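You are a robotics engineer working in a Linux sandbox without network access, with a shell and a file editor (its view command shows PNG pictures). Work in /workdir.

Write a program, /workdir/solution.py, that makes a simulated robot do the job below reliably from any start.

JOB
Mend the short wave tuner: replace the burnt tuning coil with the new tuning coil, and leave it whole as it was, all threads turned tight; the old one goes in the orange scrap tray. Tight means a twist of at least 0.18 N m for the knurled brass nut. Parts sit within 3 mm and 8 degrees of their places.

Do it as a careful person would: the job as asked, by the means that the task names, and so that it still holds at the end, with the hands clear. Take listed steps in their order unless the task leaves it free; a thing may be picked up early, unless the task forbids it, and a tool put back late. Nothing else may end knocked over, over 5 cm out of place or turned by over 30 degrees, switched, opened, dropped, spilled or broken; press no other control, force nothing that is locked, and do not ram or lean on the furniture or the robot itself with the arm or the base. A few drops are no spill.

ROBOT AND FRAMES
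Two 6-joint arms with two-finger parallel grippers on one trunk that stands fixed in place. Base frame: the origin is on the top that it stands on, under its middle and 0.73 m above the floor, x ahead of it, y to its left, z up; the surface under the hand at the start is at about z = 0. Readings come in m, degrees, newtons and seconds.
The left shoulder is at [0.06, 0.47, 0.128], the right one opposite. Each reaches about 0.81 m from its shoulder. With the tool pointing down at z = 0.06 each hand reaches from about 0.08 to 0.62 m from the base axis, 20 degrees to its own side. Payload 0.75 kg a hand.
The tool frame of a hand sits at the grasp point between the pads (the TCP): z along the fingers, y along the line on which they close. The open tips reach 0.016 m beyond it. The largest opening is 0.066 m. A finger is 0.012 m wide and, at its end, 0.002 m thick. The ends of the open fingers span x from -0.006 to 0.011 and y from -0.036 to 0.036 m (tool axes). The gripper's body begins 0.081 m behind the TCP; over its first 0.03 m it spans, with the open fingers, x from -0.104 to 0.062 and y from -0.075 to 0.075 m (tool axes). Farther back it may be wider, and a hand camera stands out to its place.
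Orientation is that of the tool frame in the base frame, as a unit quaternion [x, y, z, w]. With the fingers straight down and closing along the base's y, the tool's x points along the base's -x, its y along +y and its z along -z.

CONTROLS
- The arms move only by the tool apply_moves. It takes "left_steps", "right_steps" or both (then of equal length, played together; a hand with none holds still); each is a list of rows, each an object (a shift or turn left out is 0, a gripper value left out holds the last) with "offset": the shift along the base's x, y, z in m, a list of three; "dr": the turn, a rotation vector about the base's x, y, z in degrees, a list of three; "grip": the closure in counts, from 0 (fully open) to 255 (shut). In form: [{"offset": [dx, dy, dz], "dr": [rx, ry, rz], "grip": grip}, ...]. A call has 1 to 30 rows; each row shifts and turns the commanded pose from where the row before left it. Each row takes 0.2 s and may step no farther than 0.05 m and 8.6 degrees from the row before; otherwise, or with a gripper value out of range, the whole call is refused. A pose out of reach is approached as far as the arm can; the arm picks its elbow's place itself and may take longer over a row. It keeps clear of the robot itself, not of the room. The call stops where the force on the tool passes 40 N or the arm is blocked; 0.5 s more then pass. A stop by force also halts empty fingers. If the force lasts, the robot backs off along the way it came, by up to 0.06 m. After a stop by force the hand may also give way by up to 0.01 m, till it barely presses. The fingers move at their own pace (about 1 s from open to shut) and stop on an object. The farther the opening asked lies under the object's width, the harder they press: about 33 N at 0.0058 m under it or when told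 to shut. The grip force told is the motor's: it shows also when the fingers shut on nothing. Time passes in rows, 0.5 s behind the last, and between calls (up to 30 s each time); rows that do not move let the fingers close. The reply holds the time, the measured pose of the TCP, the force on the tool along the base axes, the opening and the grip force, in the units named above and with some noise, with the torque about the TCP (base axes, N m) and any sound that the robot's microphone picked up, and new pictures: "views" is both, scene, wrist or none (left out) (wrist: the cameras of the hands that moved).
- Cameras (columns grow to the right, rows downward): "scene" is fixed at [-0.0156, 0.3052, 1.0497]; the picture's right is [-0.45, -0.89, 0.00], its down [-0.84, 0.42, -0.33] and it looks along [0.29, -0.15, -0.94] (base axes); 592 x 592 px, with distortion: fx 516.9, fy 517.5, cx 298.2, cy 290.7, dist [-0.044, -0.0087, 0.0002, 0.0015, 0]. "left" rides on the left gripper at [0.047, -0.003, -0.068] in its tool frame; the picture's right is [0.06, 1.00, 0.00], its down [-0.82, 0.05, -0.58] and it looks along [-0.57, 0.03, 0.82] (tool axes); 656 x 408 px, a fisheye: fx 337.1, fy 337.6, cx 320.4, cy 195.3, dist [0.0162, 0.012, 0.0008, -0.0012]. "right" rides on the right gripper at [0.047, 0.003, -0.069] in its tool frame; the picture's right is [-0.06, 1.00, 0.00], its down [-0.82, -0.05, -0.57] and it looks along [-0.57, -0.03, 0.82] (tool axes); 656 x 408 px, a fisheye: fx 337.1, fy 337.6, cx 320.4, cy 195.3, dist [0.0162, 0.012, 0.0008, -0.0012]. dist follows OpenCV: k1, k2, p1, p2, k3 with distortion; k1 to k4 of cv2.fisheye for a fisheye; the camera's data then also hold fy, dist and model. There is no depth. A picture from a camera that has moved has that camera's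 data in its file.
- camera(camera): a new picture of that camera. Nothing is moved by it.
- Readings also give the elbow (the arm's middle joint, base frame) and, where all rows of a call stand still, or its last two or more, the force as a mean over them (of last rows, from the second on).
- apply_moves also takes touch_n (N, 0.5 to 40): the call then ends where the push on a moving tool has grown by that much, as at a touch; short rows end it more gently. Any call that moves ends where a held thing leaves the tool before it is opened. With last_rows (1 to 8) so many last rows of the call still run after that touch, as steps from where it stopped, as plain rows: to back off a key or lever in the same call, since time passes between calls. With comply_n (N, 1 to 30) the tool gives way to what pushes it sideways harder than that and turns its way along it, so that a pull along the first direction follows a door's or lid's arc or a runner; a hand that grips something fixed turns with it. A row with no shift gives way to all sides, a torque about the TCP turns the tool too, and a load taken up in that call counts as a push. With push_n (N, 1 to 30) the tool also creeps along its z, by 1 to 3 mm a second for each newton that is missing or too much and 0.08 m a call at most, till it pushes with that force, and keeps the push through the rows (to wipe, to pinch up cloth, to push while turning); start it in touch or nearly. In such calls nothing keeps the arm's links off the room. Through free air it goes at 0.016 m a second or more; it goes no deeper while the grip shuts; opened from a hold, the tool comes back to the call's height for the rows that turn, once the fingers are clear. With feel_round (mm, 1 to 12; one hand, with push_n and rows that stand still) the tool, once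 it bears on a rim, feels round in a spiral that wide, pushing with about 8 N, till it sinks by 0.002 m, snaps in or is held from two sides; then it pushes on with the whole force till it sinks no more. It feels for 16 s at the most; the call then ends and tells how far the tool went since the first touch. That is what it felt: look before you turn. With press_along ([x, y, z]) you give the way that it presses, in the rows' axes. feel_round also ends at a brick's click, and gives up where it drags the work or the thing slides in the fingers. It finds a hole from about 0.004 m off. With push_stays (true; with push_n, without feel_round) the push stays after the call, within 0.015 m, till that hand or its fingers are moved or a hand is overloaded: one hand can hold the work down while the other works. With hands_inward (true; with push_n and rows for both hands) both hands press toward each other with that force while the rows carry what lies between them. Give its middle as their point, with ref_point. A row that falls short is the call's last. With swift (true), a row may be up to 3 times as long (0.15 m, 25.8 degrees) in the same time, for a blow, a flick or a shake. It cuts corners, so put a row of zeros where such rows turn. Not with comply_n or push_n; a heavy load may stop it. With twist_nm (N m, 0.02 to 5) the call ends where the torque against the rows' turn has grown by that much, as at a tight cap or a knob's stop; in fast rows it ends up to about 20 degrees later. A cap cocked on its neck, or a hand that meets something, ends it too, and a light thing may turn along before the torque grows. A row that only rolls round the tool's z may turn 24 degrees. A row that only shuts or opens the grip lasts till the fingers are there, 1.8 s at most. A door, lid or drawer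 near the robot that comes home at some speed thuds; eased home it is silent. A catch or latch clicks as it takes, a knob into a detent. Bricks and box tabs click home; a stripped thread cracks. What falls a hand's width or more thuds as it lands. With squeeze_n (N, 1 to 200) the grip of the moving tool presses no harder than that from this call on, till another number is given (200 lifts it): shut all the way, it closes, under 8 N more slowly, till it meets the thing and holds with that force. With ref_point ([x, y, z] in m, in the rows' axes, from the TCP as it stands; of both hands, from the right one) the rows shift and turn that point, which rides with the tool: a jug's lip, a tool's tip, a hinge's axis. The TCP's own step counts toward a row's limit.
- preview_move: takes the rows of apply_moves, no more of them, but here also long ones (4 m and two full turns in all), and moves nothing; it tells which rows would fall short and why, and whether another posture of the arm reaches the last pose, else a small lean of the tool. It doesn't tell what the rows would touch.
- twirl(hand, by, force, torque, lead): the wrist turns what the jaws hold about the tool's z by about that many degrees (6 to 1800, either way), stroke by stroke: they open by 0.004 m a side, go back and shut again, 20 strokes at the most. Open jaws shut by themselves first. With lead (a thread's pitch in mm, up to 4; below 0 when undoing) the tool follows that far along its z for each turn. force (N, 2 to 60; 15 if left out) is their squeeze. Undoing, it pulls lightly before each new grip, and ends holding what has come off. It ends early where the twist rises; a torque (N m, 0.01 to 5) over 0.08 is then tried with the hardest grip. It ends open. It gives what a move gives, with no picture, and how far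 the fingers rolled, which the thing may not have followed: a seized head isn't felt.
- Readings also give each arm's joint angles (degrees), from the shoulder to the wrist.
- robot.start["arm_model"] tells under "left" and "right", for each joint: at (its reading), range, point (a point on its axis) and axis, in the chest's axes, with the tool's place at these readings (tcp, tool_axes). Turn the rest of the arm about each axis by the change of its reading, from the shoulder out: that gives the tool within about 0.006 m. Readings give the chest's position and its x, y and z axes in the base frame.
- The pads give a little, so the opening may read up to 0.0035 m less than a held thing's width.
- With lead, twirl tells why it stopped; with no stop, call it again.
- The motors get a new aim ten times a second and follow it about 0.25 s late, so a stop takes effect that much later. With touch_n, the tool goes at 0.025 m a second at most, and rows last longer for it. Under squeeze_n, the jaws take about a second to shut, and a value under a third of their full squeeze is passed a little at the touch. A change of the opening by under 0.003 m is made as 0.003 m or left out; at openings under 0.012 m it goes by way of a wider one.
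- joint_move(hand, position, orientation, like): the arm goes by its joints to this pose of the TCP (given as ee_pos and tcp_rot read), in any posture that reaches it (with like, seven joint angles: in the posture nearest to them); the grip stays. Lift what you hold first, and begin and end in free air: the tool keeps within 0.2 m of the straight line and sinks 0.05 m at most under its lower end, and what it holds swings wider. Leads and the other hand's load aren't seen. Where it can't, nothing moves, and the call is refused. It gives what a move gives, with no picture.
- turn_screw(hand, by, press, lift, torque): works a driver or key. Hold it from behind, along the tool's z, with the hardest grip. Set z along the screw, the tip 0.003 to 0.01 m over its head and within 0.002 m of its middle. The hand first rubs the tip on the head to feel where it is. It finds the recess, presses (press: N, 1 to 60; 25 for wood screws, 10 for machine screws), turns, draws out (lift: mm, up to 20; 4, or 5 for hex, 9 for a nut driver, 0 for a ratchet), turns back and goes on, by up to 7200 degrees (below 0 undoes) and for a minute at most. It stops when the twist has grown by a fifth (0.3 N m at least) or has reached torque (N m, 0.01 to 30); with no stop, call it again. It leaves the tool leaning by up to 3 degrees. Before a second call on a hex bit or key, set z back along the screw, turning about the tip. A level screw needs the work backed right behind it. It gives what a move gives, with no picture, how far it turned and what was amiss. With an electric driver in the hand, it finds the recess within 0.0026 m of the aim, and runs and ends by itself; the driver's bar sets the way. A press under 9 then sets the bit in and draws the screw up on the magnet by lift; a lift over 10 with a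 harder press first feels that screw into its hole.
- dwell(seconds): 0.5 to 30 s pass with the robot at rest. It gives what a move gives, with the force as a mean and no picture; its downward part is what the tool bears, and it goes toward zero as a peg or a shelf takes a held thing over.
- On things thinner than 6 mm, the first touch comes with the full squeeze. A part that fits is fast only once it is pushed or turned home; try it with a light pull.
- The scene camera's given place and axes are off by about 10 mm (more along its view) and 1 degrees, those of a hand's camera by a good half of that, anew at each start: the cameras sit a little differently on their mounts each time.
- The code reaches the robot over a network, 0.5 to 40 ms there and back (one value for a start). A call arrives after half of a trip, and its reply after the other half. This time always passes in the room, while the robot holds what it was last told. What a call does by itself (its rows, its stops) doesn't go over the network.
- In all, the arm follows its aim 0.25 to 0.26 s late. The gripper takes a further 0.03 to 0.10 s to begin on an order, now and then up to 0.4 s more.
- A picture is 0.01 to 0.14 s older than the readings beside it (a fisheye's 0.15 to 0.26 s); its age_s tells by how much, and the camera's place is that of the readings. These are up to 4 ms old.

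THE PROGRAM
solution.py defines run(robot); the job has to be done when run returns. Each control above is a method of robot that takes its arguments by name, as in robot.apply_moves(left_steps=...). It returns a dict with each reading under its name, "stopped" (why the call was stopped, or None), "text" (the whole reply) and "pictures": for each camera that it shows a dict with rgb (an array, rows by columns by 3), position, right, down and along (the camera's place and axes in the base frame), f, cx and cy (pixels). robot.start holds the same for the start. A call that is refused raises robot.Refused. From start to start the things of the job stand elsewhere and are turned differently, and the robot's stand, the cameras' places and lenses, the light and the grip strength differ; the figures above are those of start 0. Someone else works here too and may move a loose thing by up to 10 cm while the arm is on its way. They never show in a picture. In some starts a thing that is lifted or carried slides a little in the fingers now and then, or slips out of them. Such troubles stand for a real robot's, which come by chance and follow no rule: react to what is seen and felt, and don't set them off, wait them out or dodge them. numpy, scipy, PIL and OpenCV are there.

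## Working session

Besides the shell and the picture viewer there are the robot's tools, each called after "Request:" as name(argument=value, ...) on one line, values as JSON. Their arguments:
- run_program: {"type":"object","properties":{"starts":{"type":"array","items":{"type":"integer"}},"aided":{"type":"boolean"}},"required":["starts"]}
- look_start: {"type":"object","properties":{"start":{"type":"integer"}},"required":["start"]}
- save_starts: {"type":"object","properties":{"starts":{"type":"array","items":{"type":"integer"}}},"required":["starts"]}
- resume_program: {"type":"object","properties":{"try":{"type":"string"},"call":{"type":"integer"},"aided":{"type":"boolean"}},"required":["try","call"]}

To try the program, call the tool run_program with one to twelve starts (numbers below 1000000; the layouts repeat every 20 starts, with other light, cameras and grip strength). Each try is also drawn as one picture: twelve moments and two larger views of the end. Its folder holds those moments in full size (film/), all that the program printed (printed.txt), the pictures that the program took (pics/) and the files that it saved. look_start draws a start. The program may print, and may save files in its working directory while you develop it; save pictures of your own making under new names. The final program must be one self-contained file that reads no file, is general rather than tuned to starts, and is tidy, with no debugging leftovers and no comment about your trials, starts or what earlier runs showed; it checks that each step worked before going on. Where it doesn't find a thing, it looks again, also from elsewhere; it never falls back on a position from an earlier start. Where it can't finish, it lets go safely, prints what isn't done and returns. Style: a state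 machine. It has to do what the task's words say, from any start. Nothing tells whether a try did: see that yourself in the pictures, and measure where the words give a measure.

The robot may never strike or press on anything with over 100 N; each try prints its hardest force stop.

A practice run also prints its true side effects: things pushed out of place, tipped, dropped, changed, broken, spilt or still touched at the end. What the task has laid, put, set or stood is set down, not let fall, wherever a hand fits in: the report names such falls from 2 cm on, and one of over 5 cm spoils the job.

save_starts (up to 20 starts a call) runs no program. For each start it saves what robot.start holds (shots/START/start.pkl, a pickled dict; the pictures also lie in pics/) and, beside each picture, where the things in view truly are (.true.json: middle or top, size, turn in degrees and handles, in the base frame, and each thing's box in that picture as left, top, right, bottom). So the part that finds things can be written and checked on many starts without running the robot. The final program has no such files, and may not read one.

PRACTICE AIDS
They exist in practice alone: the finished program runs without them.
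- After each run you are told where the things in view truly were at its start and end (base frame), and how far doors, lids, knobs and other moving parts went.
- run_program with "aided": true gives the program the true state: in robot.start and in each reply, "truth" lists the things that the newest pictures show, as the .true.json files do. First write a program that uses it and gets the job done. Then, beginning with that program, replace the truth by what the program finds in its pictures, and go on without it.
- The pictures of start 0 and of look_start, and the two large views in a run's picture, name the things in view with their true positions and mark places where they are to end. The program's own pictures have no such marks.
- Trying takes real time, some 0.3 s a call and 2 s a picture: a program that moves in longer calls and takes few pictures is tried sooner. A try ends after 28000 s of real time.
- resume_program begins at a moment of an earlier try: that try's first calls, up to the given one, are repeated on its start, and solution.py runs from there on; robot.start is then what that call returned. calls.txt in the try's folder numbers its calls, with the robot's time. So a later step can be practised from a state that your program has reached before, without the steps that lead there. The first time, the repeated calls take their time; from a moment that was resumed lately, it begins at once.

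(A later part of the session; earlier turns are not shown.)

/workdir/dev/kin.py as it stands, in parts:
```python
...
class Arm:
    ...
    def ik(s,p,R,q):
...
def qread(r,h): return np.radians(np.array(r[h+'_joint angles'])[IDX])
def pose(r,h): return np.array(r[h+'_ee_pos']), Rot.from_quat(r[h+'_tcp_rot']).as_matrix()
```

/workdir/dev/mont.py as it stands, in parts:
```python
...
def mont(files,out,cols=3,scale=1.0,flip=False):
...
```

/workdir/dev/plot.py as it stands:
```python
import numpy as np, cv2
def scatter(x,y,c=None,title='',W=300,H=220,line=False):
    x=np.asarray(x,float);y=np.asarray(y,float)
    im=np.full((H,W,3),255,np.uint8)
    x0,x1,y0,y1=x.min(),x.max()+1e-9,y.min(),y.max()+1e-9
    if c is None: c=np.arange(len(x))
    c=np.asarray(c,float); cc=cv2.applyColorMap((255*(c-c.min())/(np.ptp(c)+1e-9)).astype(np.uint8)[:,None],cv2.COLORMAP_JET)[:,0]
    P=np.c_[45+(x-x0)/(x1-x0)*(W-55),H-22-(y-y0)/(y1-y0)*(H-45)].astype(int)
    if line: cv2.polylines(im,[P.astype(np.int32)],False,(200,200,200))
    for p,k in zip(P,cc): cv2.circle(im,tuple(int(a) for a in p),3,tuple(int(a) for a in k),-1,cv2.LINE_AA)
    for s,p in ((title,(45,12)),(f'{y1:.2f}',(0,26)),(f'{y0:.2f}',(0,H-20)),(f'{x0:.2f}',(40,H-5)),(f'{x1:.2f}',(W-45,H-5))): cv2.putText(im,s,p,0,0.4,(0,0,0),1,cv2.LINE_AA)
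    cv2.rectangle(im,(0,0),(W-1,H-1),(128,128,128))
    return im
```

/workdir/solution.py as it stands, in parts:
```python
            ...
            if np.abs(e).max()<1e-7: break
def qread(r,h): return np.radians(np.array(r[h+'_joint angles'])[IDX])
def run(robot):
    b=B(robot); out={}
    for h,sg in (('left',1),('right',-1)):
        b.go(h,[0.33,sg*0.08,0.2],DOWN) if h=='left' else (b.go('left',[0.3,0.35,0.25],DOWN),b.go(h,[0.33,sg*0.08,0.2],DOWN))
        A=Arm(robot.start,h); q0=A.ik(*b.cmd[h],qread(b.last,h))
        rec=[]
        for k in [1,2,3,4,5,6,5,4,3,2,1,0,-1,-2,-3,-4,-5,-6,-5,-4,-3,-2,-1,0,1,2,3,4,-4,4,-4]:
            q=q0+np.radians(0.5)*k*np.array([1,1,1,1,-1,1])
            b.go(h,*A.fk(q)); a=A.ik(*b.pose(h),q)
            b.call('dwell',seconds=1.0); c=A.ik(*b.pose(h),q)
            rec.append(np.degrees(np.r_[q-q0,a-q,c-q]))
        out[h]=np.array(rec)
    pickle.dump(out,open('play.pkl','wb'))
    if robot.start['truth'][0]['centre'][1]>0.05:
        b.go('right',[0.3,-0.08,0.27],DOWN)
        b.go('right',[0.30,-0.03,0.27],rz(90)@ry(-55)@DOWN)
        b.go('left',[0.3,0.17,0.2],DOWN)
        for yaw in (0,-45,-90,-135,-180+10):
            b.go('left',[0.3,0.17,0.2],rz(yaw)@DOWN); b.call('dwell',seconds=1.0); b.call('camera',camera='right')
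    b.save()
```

View /tmp/a.png

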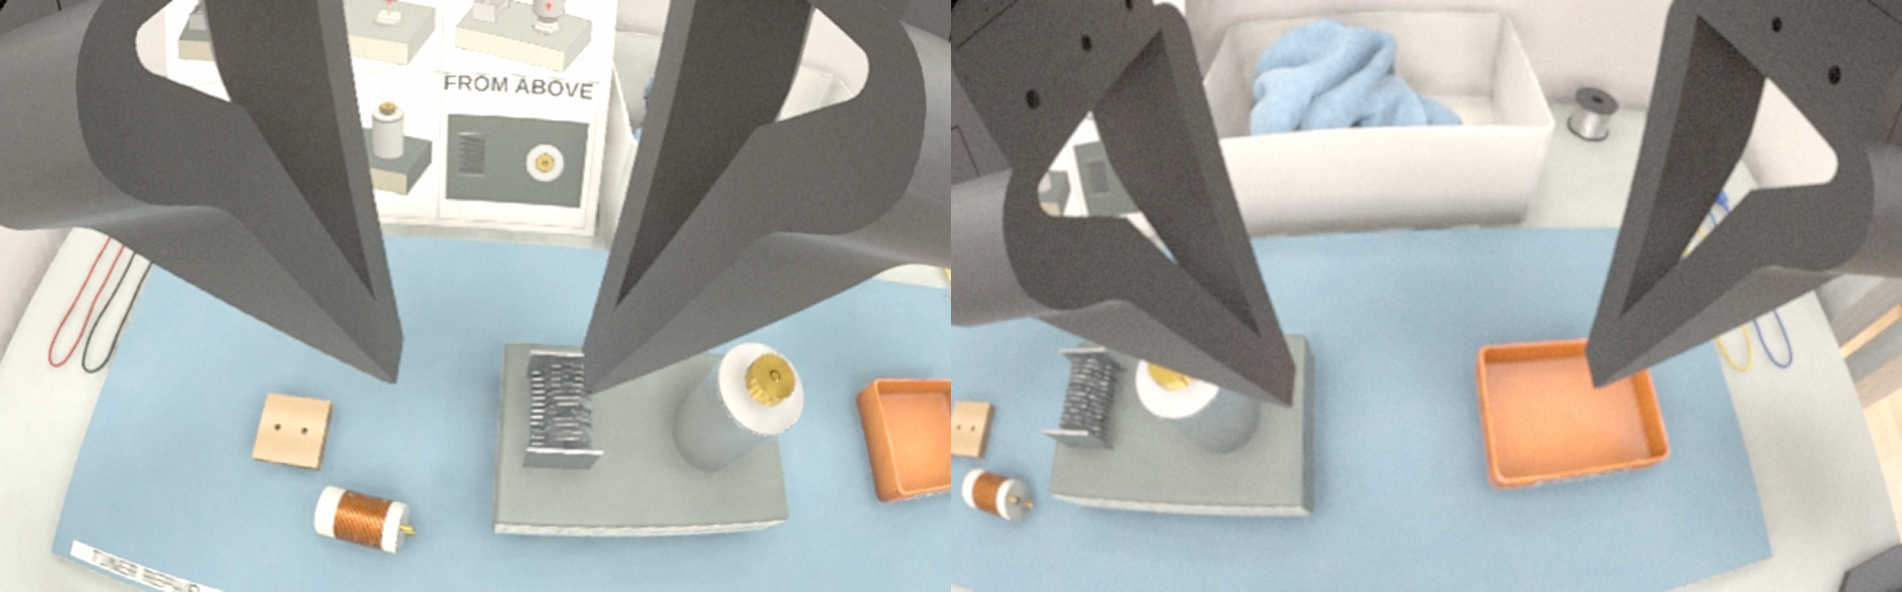

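View /tmp/b.png

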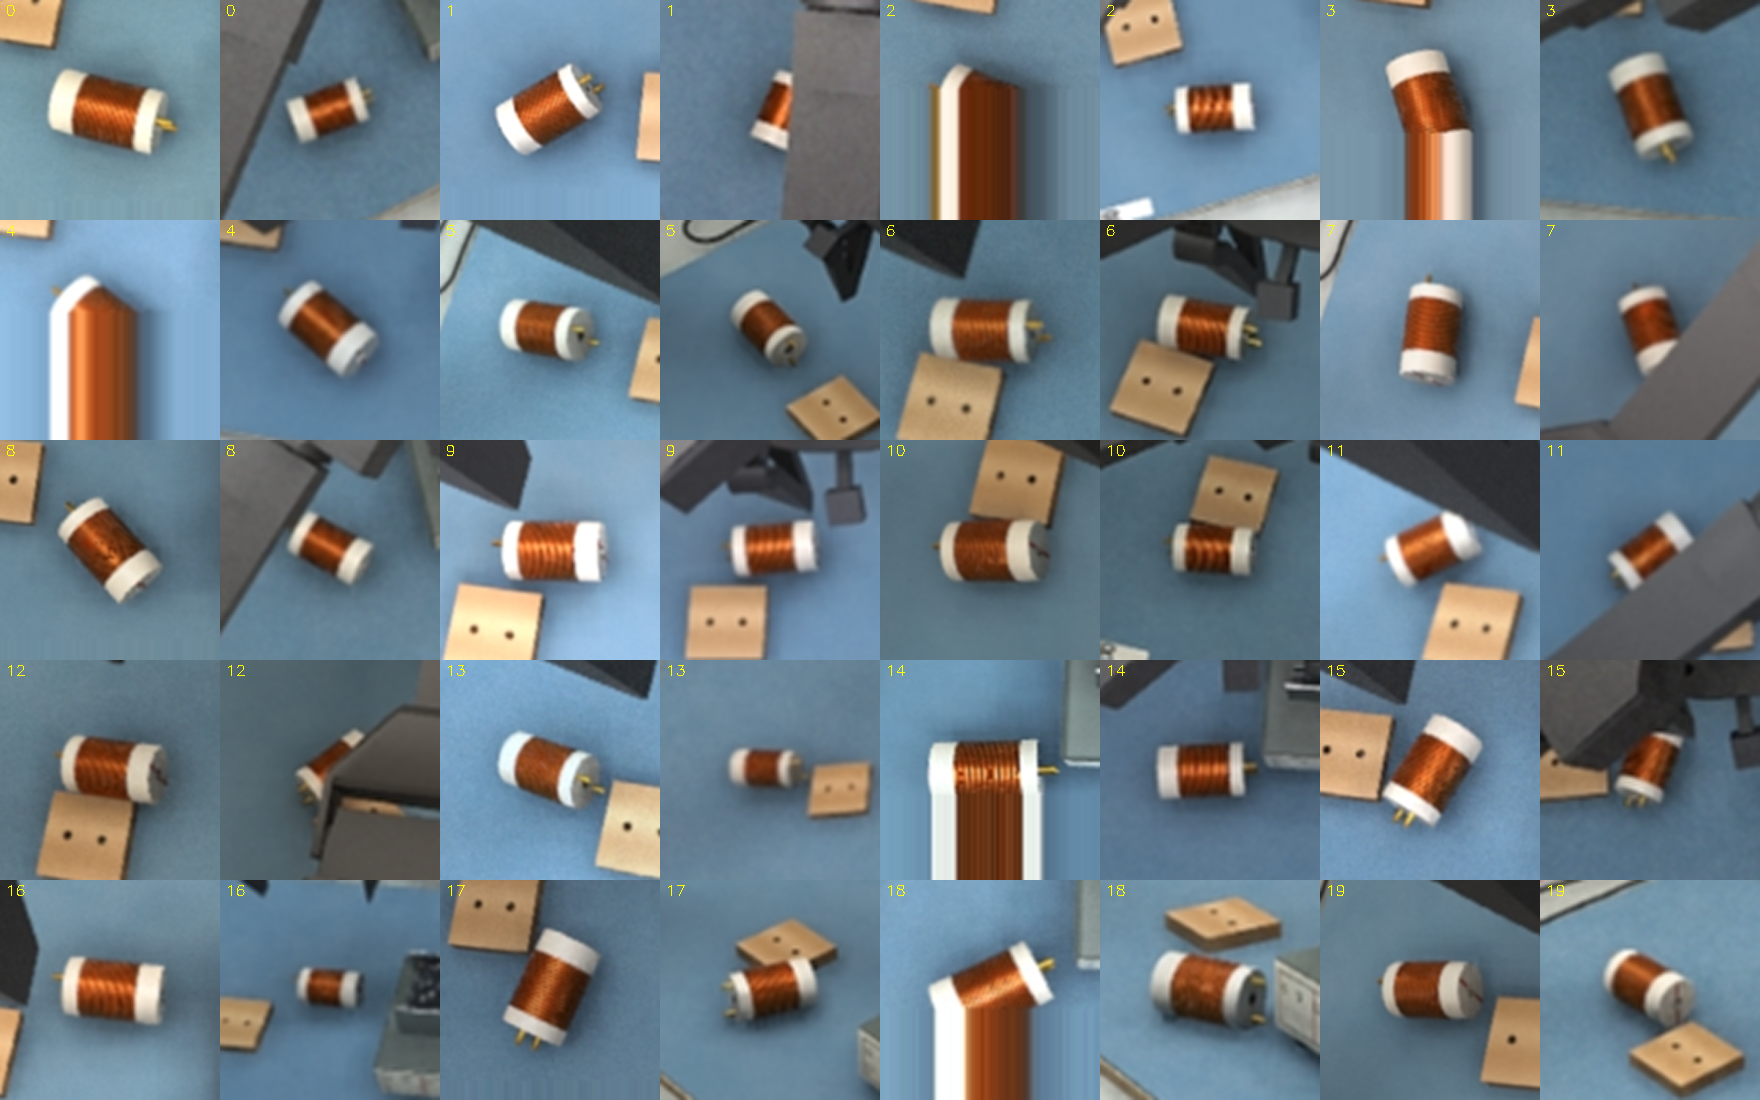

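```bash
cd /workdir && sed -i 's/^def qread(r,h)/        return q\ndef qread(r,h)/' solution.py && sed -i "s/if robot.start\['truth'\]\[0\]\['centre'\]\[1\]>0.05/if robot.start['left_ee_pos'][1]>0.15/" solution.py && grep -n -B4 "^def qread" solution.py && rm -f /tmp/a.png /tmp/b.png
```

```text
60-            p1,R1,J,_,_=s.fk(q,True)
61-            e=np.r_[p-p1,Rot.from_matrix(R@R1.T).as_rotvec()]
62-            if np.abs(e).max()<1e-7: break
63-        return q
64:def qread(r,h): return np.radians(np.array(r[h+'_joint angles'])[IDX])
```

Request:
run_program(starts=[0,15], aided=true)

```text
start 0: the program ran to its end; ended at 170 s after 145 calls; force stops 0; side effects: none; picture: runs/006_start0/film.png
truly, at the start (base frame, m): screening can middle [0.345, 0.06, 0.092], turned -90.0 degrees; new tuning coil middle [0.284, 0.272, 0.026], turned -174.0 degrees; knurled brass nut middle [0.345, 0.06, 0.134], turned -90.0 degrees; orange scrap tray top [0.345, -0.18, 0.014], turned -90.0 degrees; tuner case middle [0.345, 0.1, 0.076], turned -90.0 degrees; orange scrap tray middle [0.345, -0.18, 0.025], turned -90.0 degrees; tuner repair board middle [0.365, 0.1, 0.01], turned -90.0 degrees; tuner leaflet middle [0.645, 0.328, 0.133], turned -90.0 degrees; blue antistatic t-shirt middle [0.635, -0.018, 0.049], its own corners (two of the hem, then the upper outer ends) [[0.543, -0.026, 0.01], [0.645, 0.002, 0.007], [0.554, -0.146, 0.017], [0.567, 0.042, 0.006]], the middle of its top edge [0.743, -0.049, 0.01], 12% lying open; washing basket middle [0.643, -0.04, 0.06], turned -90.0 degrees; yellow measuring lead middle [0.462, -0.372, 0.002]
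truly, at the end (base frame, m): screening can middle [0.345, 0.06, 0.092], turned -90.0 degrees; new tuning coil middle [0.284, 0.272, 0.026], turned -174.0 degrees; knurled brass nut middle [0.345, 0.06, 0.134], turned -90.0 degrees; orange scrap tray top [0.345, -0.18, 0.014], turned -90.0 degrees; tuner case middle [0.345, 0.1, 0.076], turned -90.0 degrees; tuner repair board middle [0.365, 0.1, 0.01], turned -90.0 degrees; orange scrap tray middle [0.345, -0.18, 0.025], turned -90.0 degrees; tuner leaflet middle [0.645, 0.328, 0.133], turned -90.0 degrees; blue antistatic t-shirt middle [0.635, -0.018, 0.049], its own corners (two of the hem, then the upper outer ends) [[0.543, -0.026, 0.01], [0.645, 0.002, 0.007], [0.554, -0.146, 0.017], [0.567, 0.042, 0.006]], the middle of its top edge [0.743, -0.049, 0.01], 12% lying open; washing basket middle [0.643, -0.04, 0.06], turned -90.0 degrees

start 15: the program ran to its end; ended at 147 s after 127 calls; force stops 0; side effects: none; picture: runs/006_start15/film.png
truly, at the start (base frame, m): screening can middle [0.345, -0.09, 0.092], turned -90.0 degrees; new tuning coil middle [0.329, 0.136, 0.026], turned -114.0 degrees; knurled brass nut middle [0.345, -0.09, 0.134], turned -90.0 degrees; orange scrap tray top [0.345, -0.33, 0.014], turned -90.0 degrees; tuner case middle [0.345, -0.05, 0.076], turned -90.0 degrees; tuner repair board middle [0.365, -0.05, 0.01], turned -90.0 degrees; orange scrap tray middle [0.345, -0.33, 0.025], turned -90.0 degrees; tuner leaflet middle [0.645, 0.178, 0.133], turned -90.0 degrees; blue antistatic t-shirt middle [0.635, -0.168, 0.049], its own corners (two of the hem, then the upper outer ends) [[0.543, -0.176, 0.01], [0.645, -0.148, 0.007], [0.554,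 -0.296, 0.017], [0.567, -0.108, 0.006]], the middle of its top edge [0.743, -0.199, 0.01], 12% lying open; washing basket middle [0.643, -0.19, 0.06], turned -90.0 degrees
truly, at the end (base frame, m): screening can middle [0.345, -0.09, 0.092], turned -90.0 degrees; new tuning coil middle [0.329, 0.136, 0.026], turned -114.0 degrees; knurled brass nut middle [0.345, -0.09, 0.134], turned -90.0 degrees; orange scrap tray top [0.345, -0.33, 0.014], turned -90.0 degrees; tuner case middle [0.345, -0.05, 0.076], turned -90.0 degrees; tuner repair board middle [0.365, -0.05, 0.01], turned -90.0 degrees; orange scrap tray middle [0.345, -0.33, 0.025], turned -90.0 degrees; black measuring lead middle [0.461, 0.422, 0.002]; red measuring lead middle [0.461, 0.475, 0.002]; blue antistatic t-shirt middle [0.635, -0.168, 0.049], its own corners (two of the hem, then the upper outer ends) [[0.543, -0.176, 0.01], [0.645, -0.148, 0.007], [0.554, -0.296, 0.017], [0.567, -0.108, 0.006]], the middle of its top edge [0.743, -0.199, 0.01], 12% lying open; washing basket middle [0.643, -0.19, 0.06], turned -90.0 degrees; black test plug middle [0.592, 0.408, 0.007], turned -90.0 degrees; black test plug middle [0.592, 0.436, 0.007], turned -90.0 degrees; red test plug middle [0.592, 0.461, 0.007], turned -90.0 degrees; red test plug middle [0.592, 0.489, 0.007], turned -90.0 degrees; tuner leaflet middle [0.645, 0.178, 0.133], turned -90.0 degrees
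```

```bash
cd /workdir && python3 - <<'E'
import sys,pickle; sys.path.insert(0,'dev')
from plot import *; from mont import mont
import glob
ims=[]
for st in (0,15):
    o=pickle.load(open(f'runs/006_start{st}/play.pkl','rb'))
    for h in o:
        r=o[h]
        for j in range(6): ims.append(scatter(np.r_[r[:,j],r[:,j]],np.r_[r[:,6+j],r[:,12+j]],np.r_[np.zeros(len(r)),np.ones(len(r))],f'{st} {h} {j}',line=True))
mont(ims,'/tmp/a.png',6)
mont(sorted(glob.glob('runs/006_start0/pics/*right.png'))[1:],'/tmp/b.png',3,1,1)
E
```

```text
(no output)
```

View /tmp/a.png

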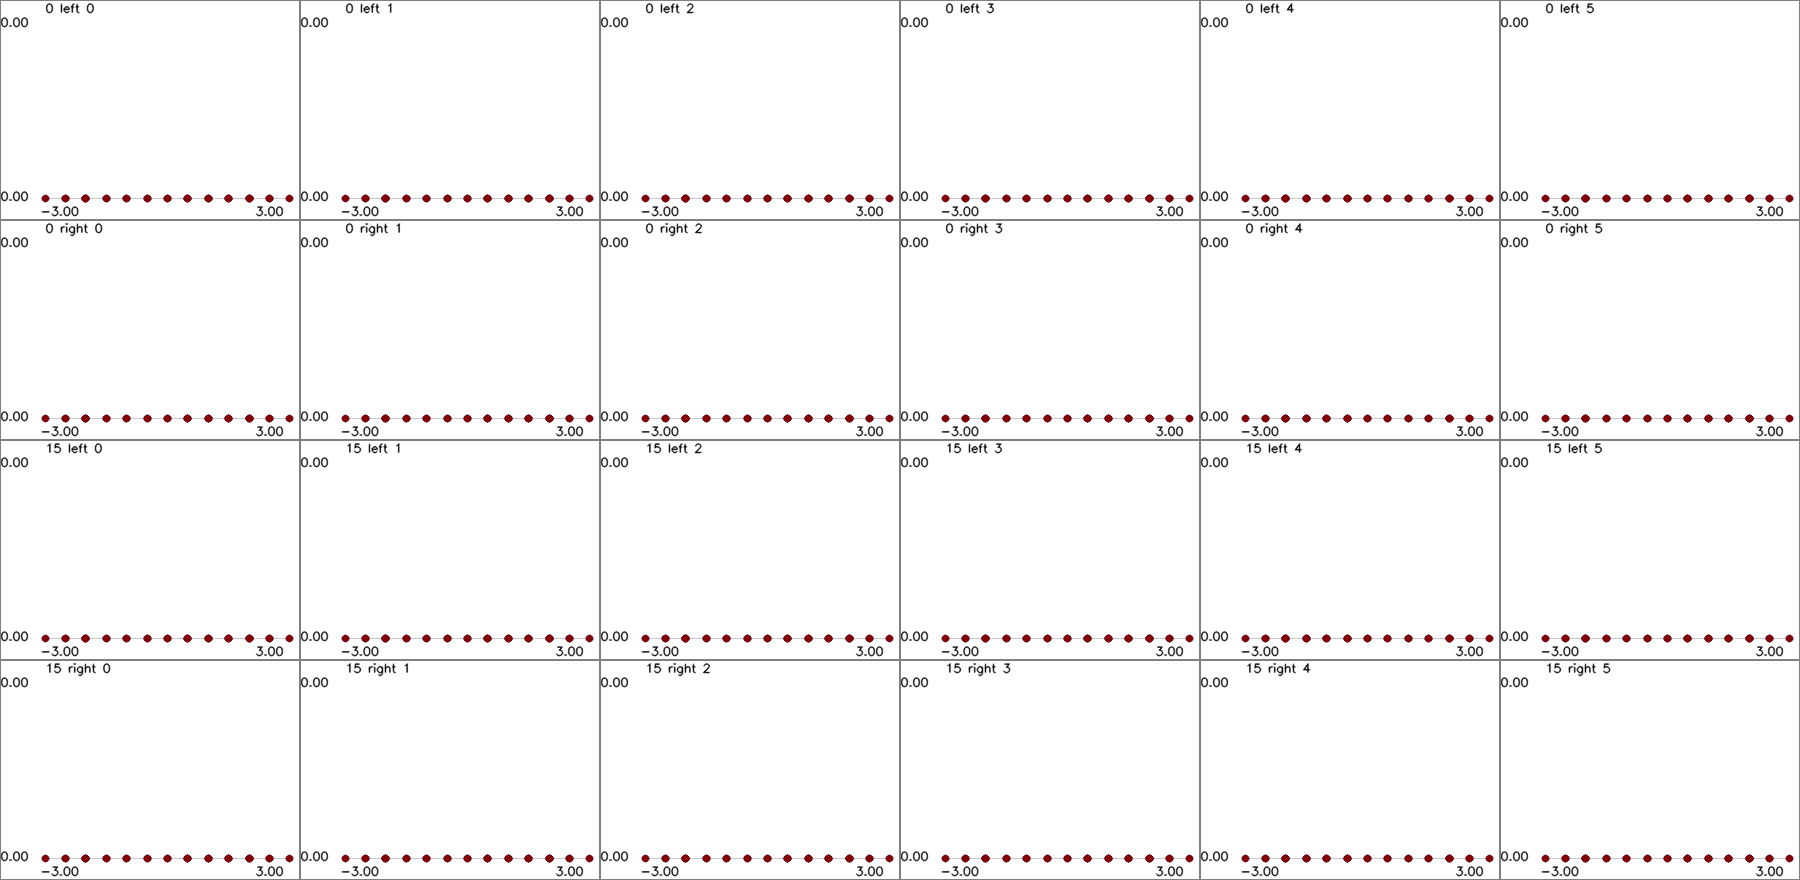

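View /tmp/b.png

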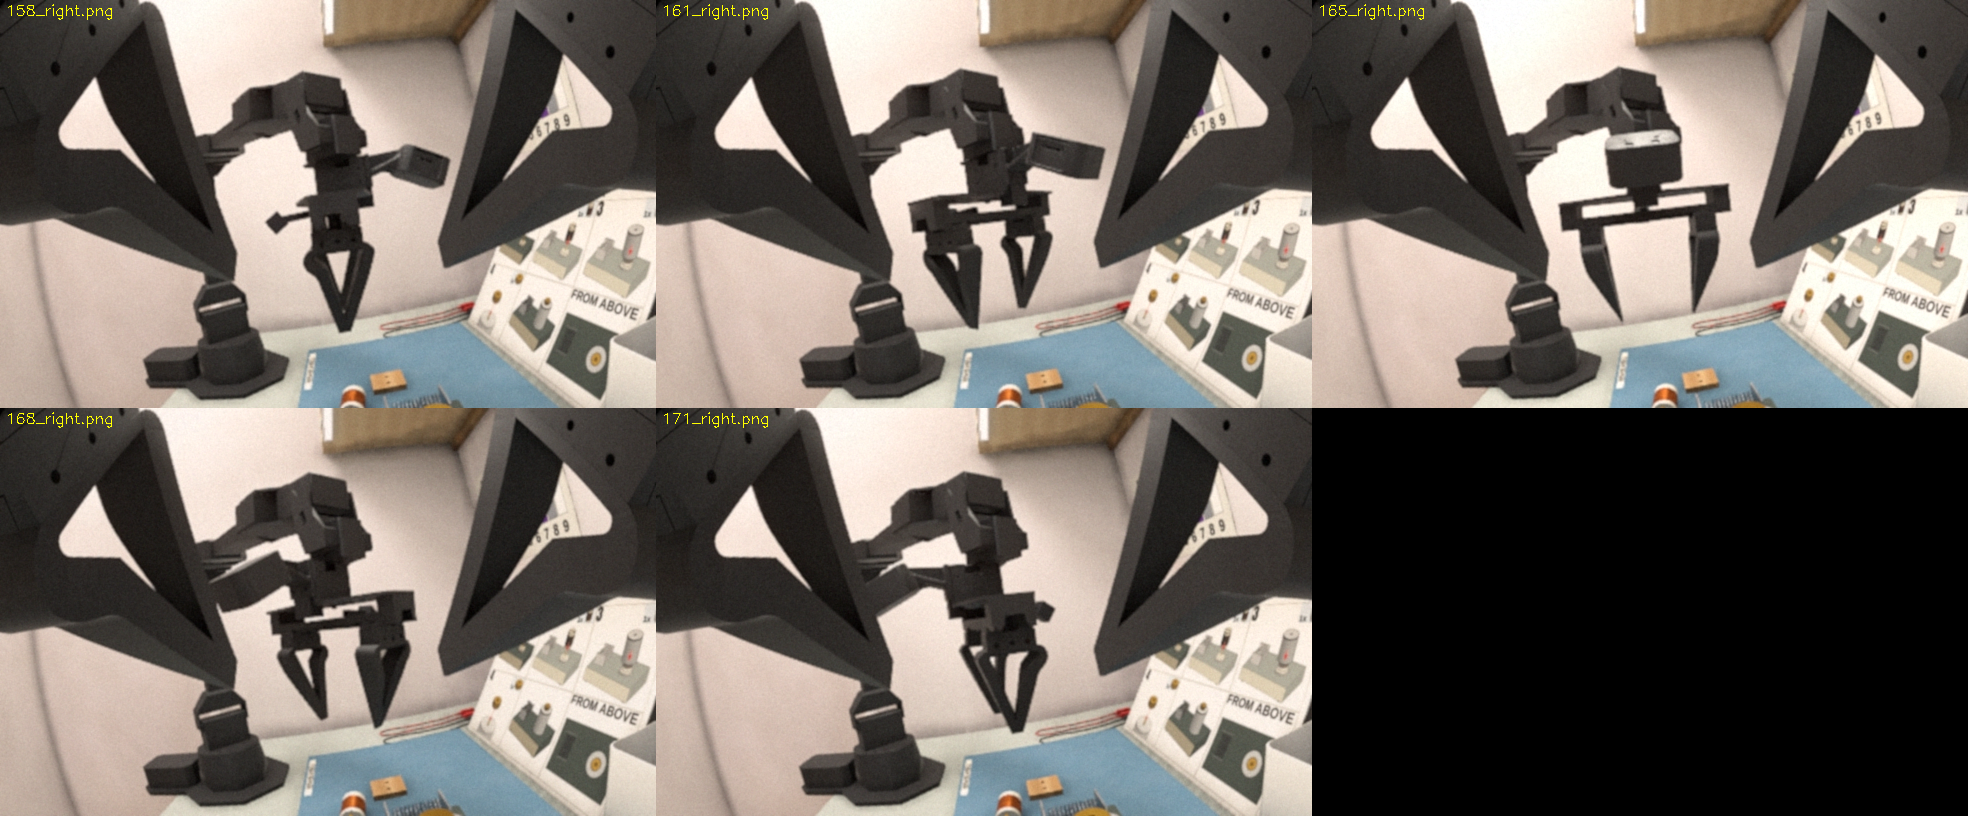

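```bash
cd /workdir
python3 - <<'E'
import sys,pickle; sys.path.insert(0,'dev')
from plot import *; from mont import mont
from kin import *
np.set_printoptions(precision=2,suppress=True,linewidth=200)
ims=[]
for st in (0,15):
    L=pickle.load(open(f'runs/006_start{st}/log.pkl','rb'))
    for h in ('left','right'):
        A=Arm(L[0][2],h); rec=[]
        for i,(n,k,r,c) in enumerate(L[:130]):
            if n=='dwell' and h+'_steps' in L[i-1][1] and len(rec)<30:
                q=A.ik(*c[h],qread(r,h)); a=A.ik(*pose(L[i-1][2],h),q); b=A.ik(*pose(r,h),q)
                rec.append(np.degrees(np.r_[q,a-q,b-q]))
        r=np.array(rec)[1:]
        for j in range(6): ims.append(scatter(np.r_[r[:,j],r[:,j]],np.r_[r[:,6+j],r[:,12+j]],np.r_[np.zeros(len(r)),np.ones(len(r))],f'{st} {h} {j}',line=True))
mont(ims,'/tmp/a.png',6)
E
```

```text
(no output)
```

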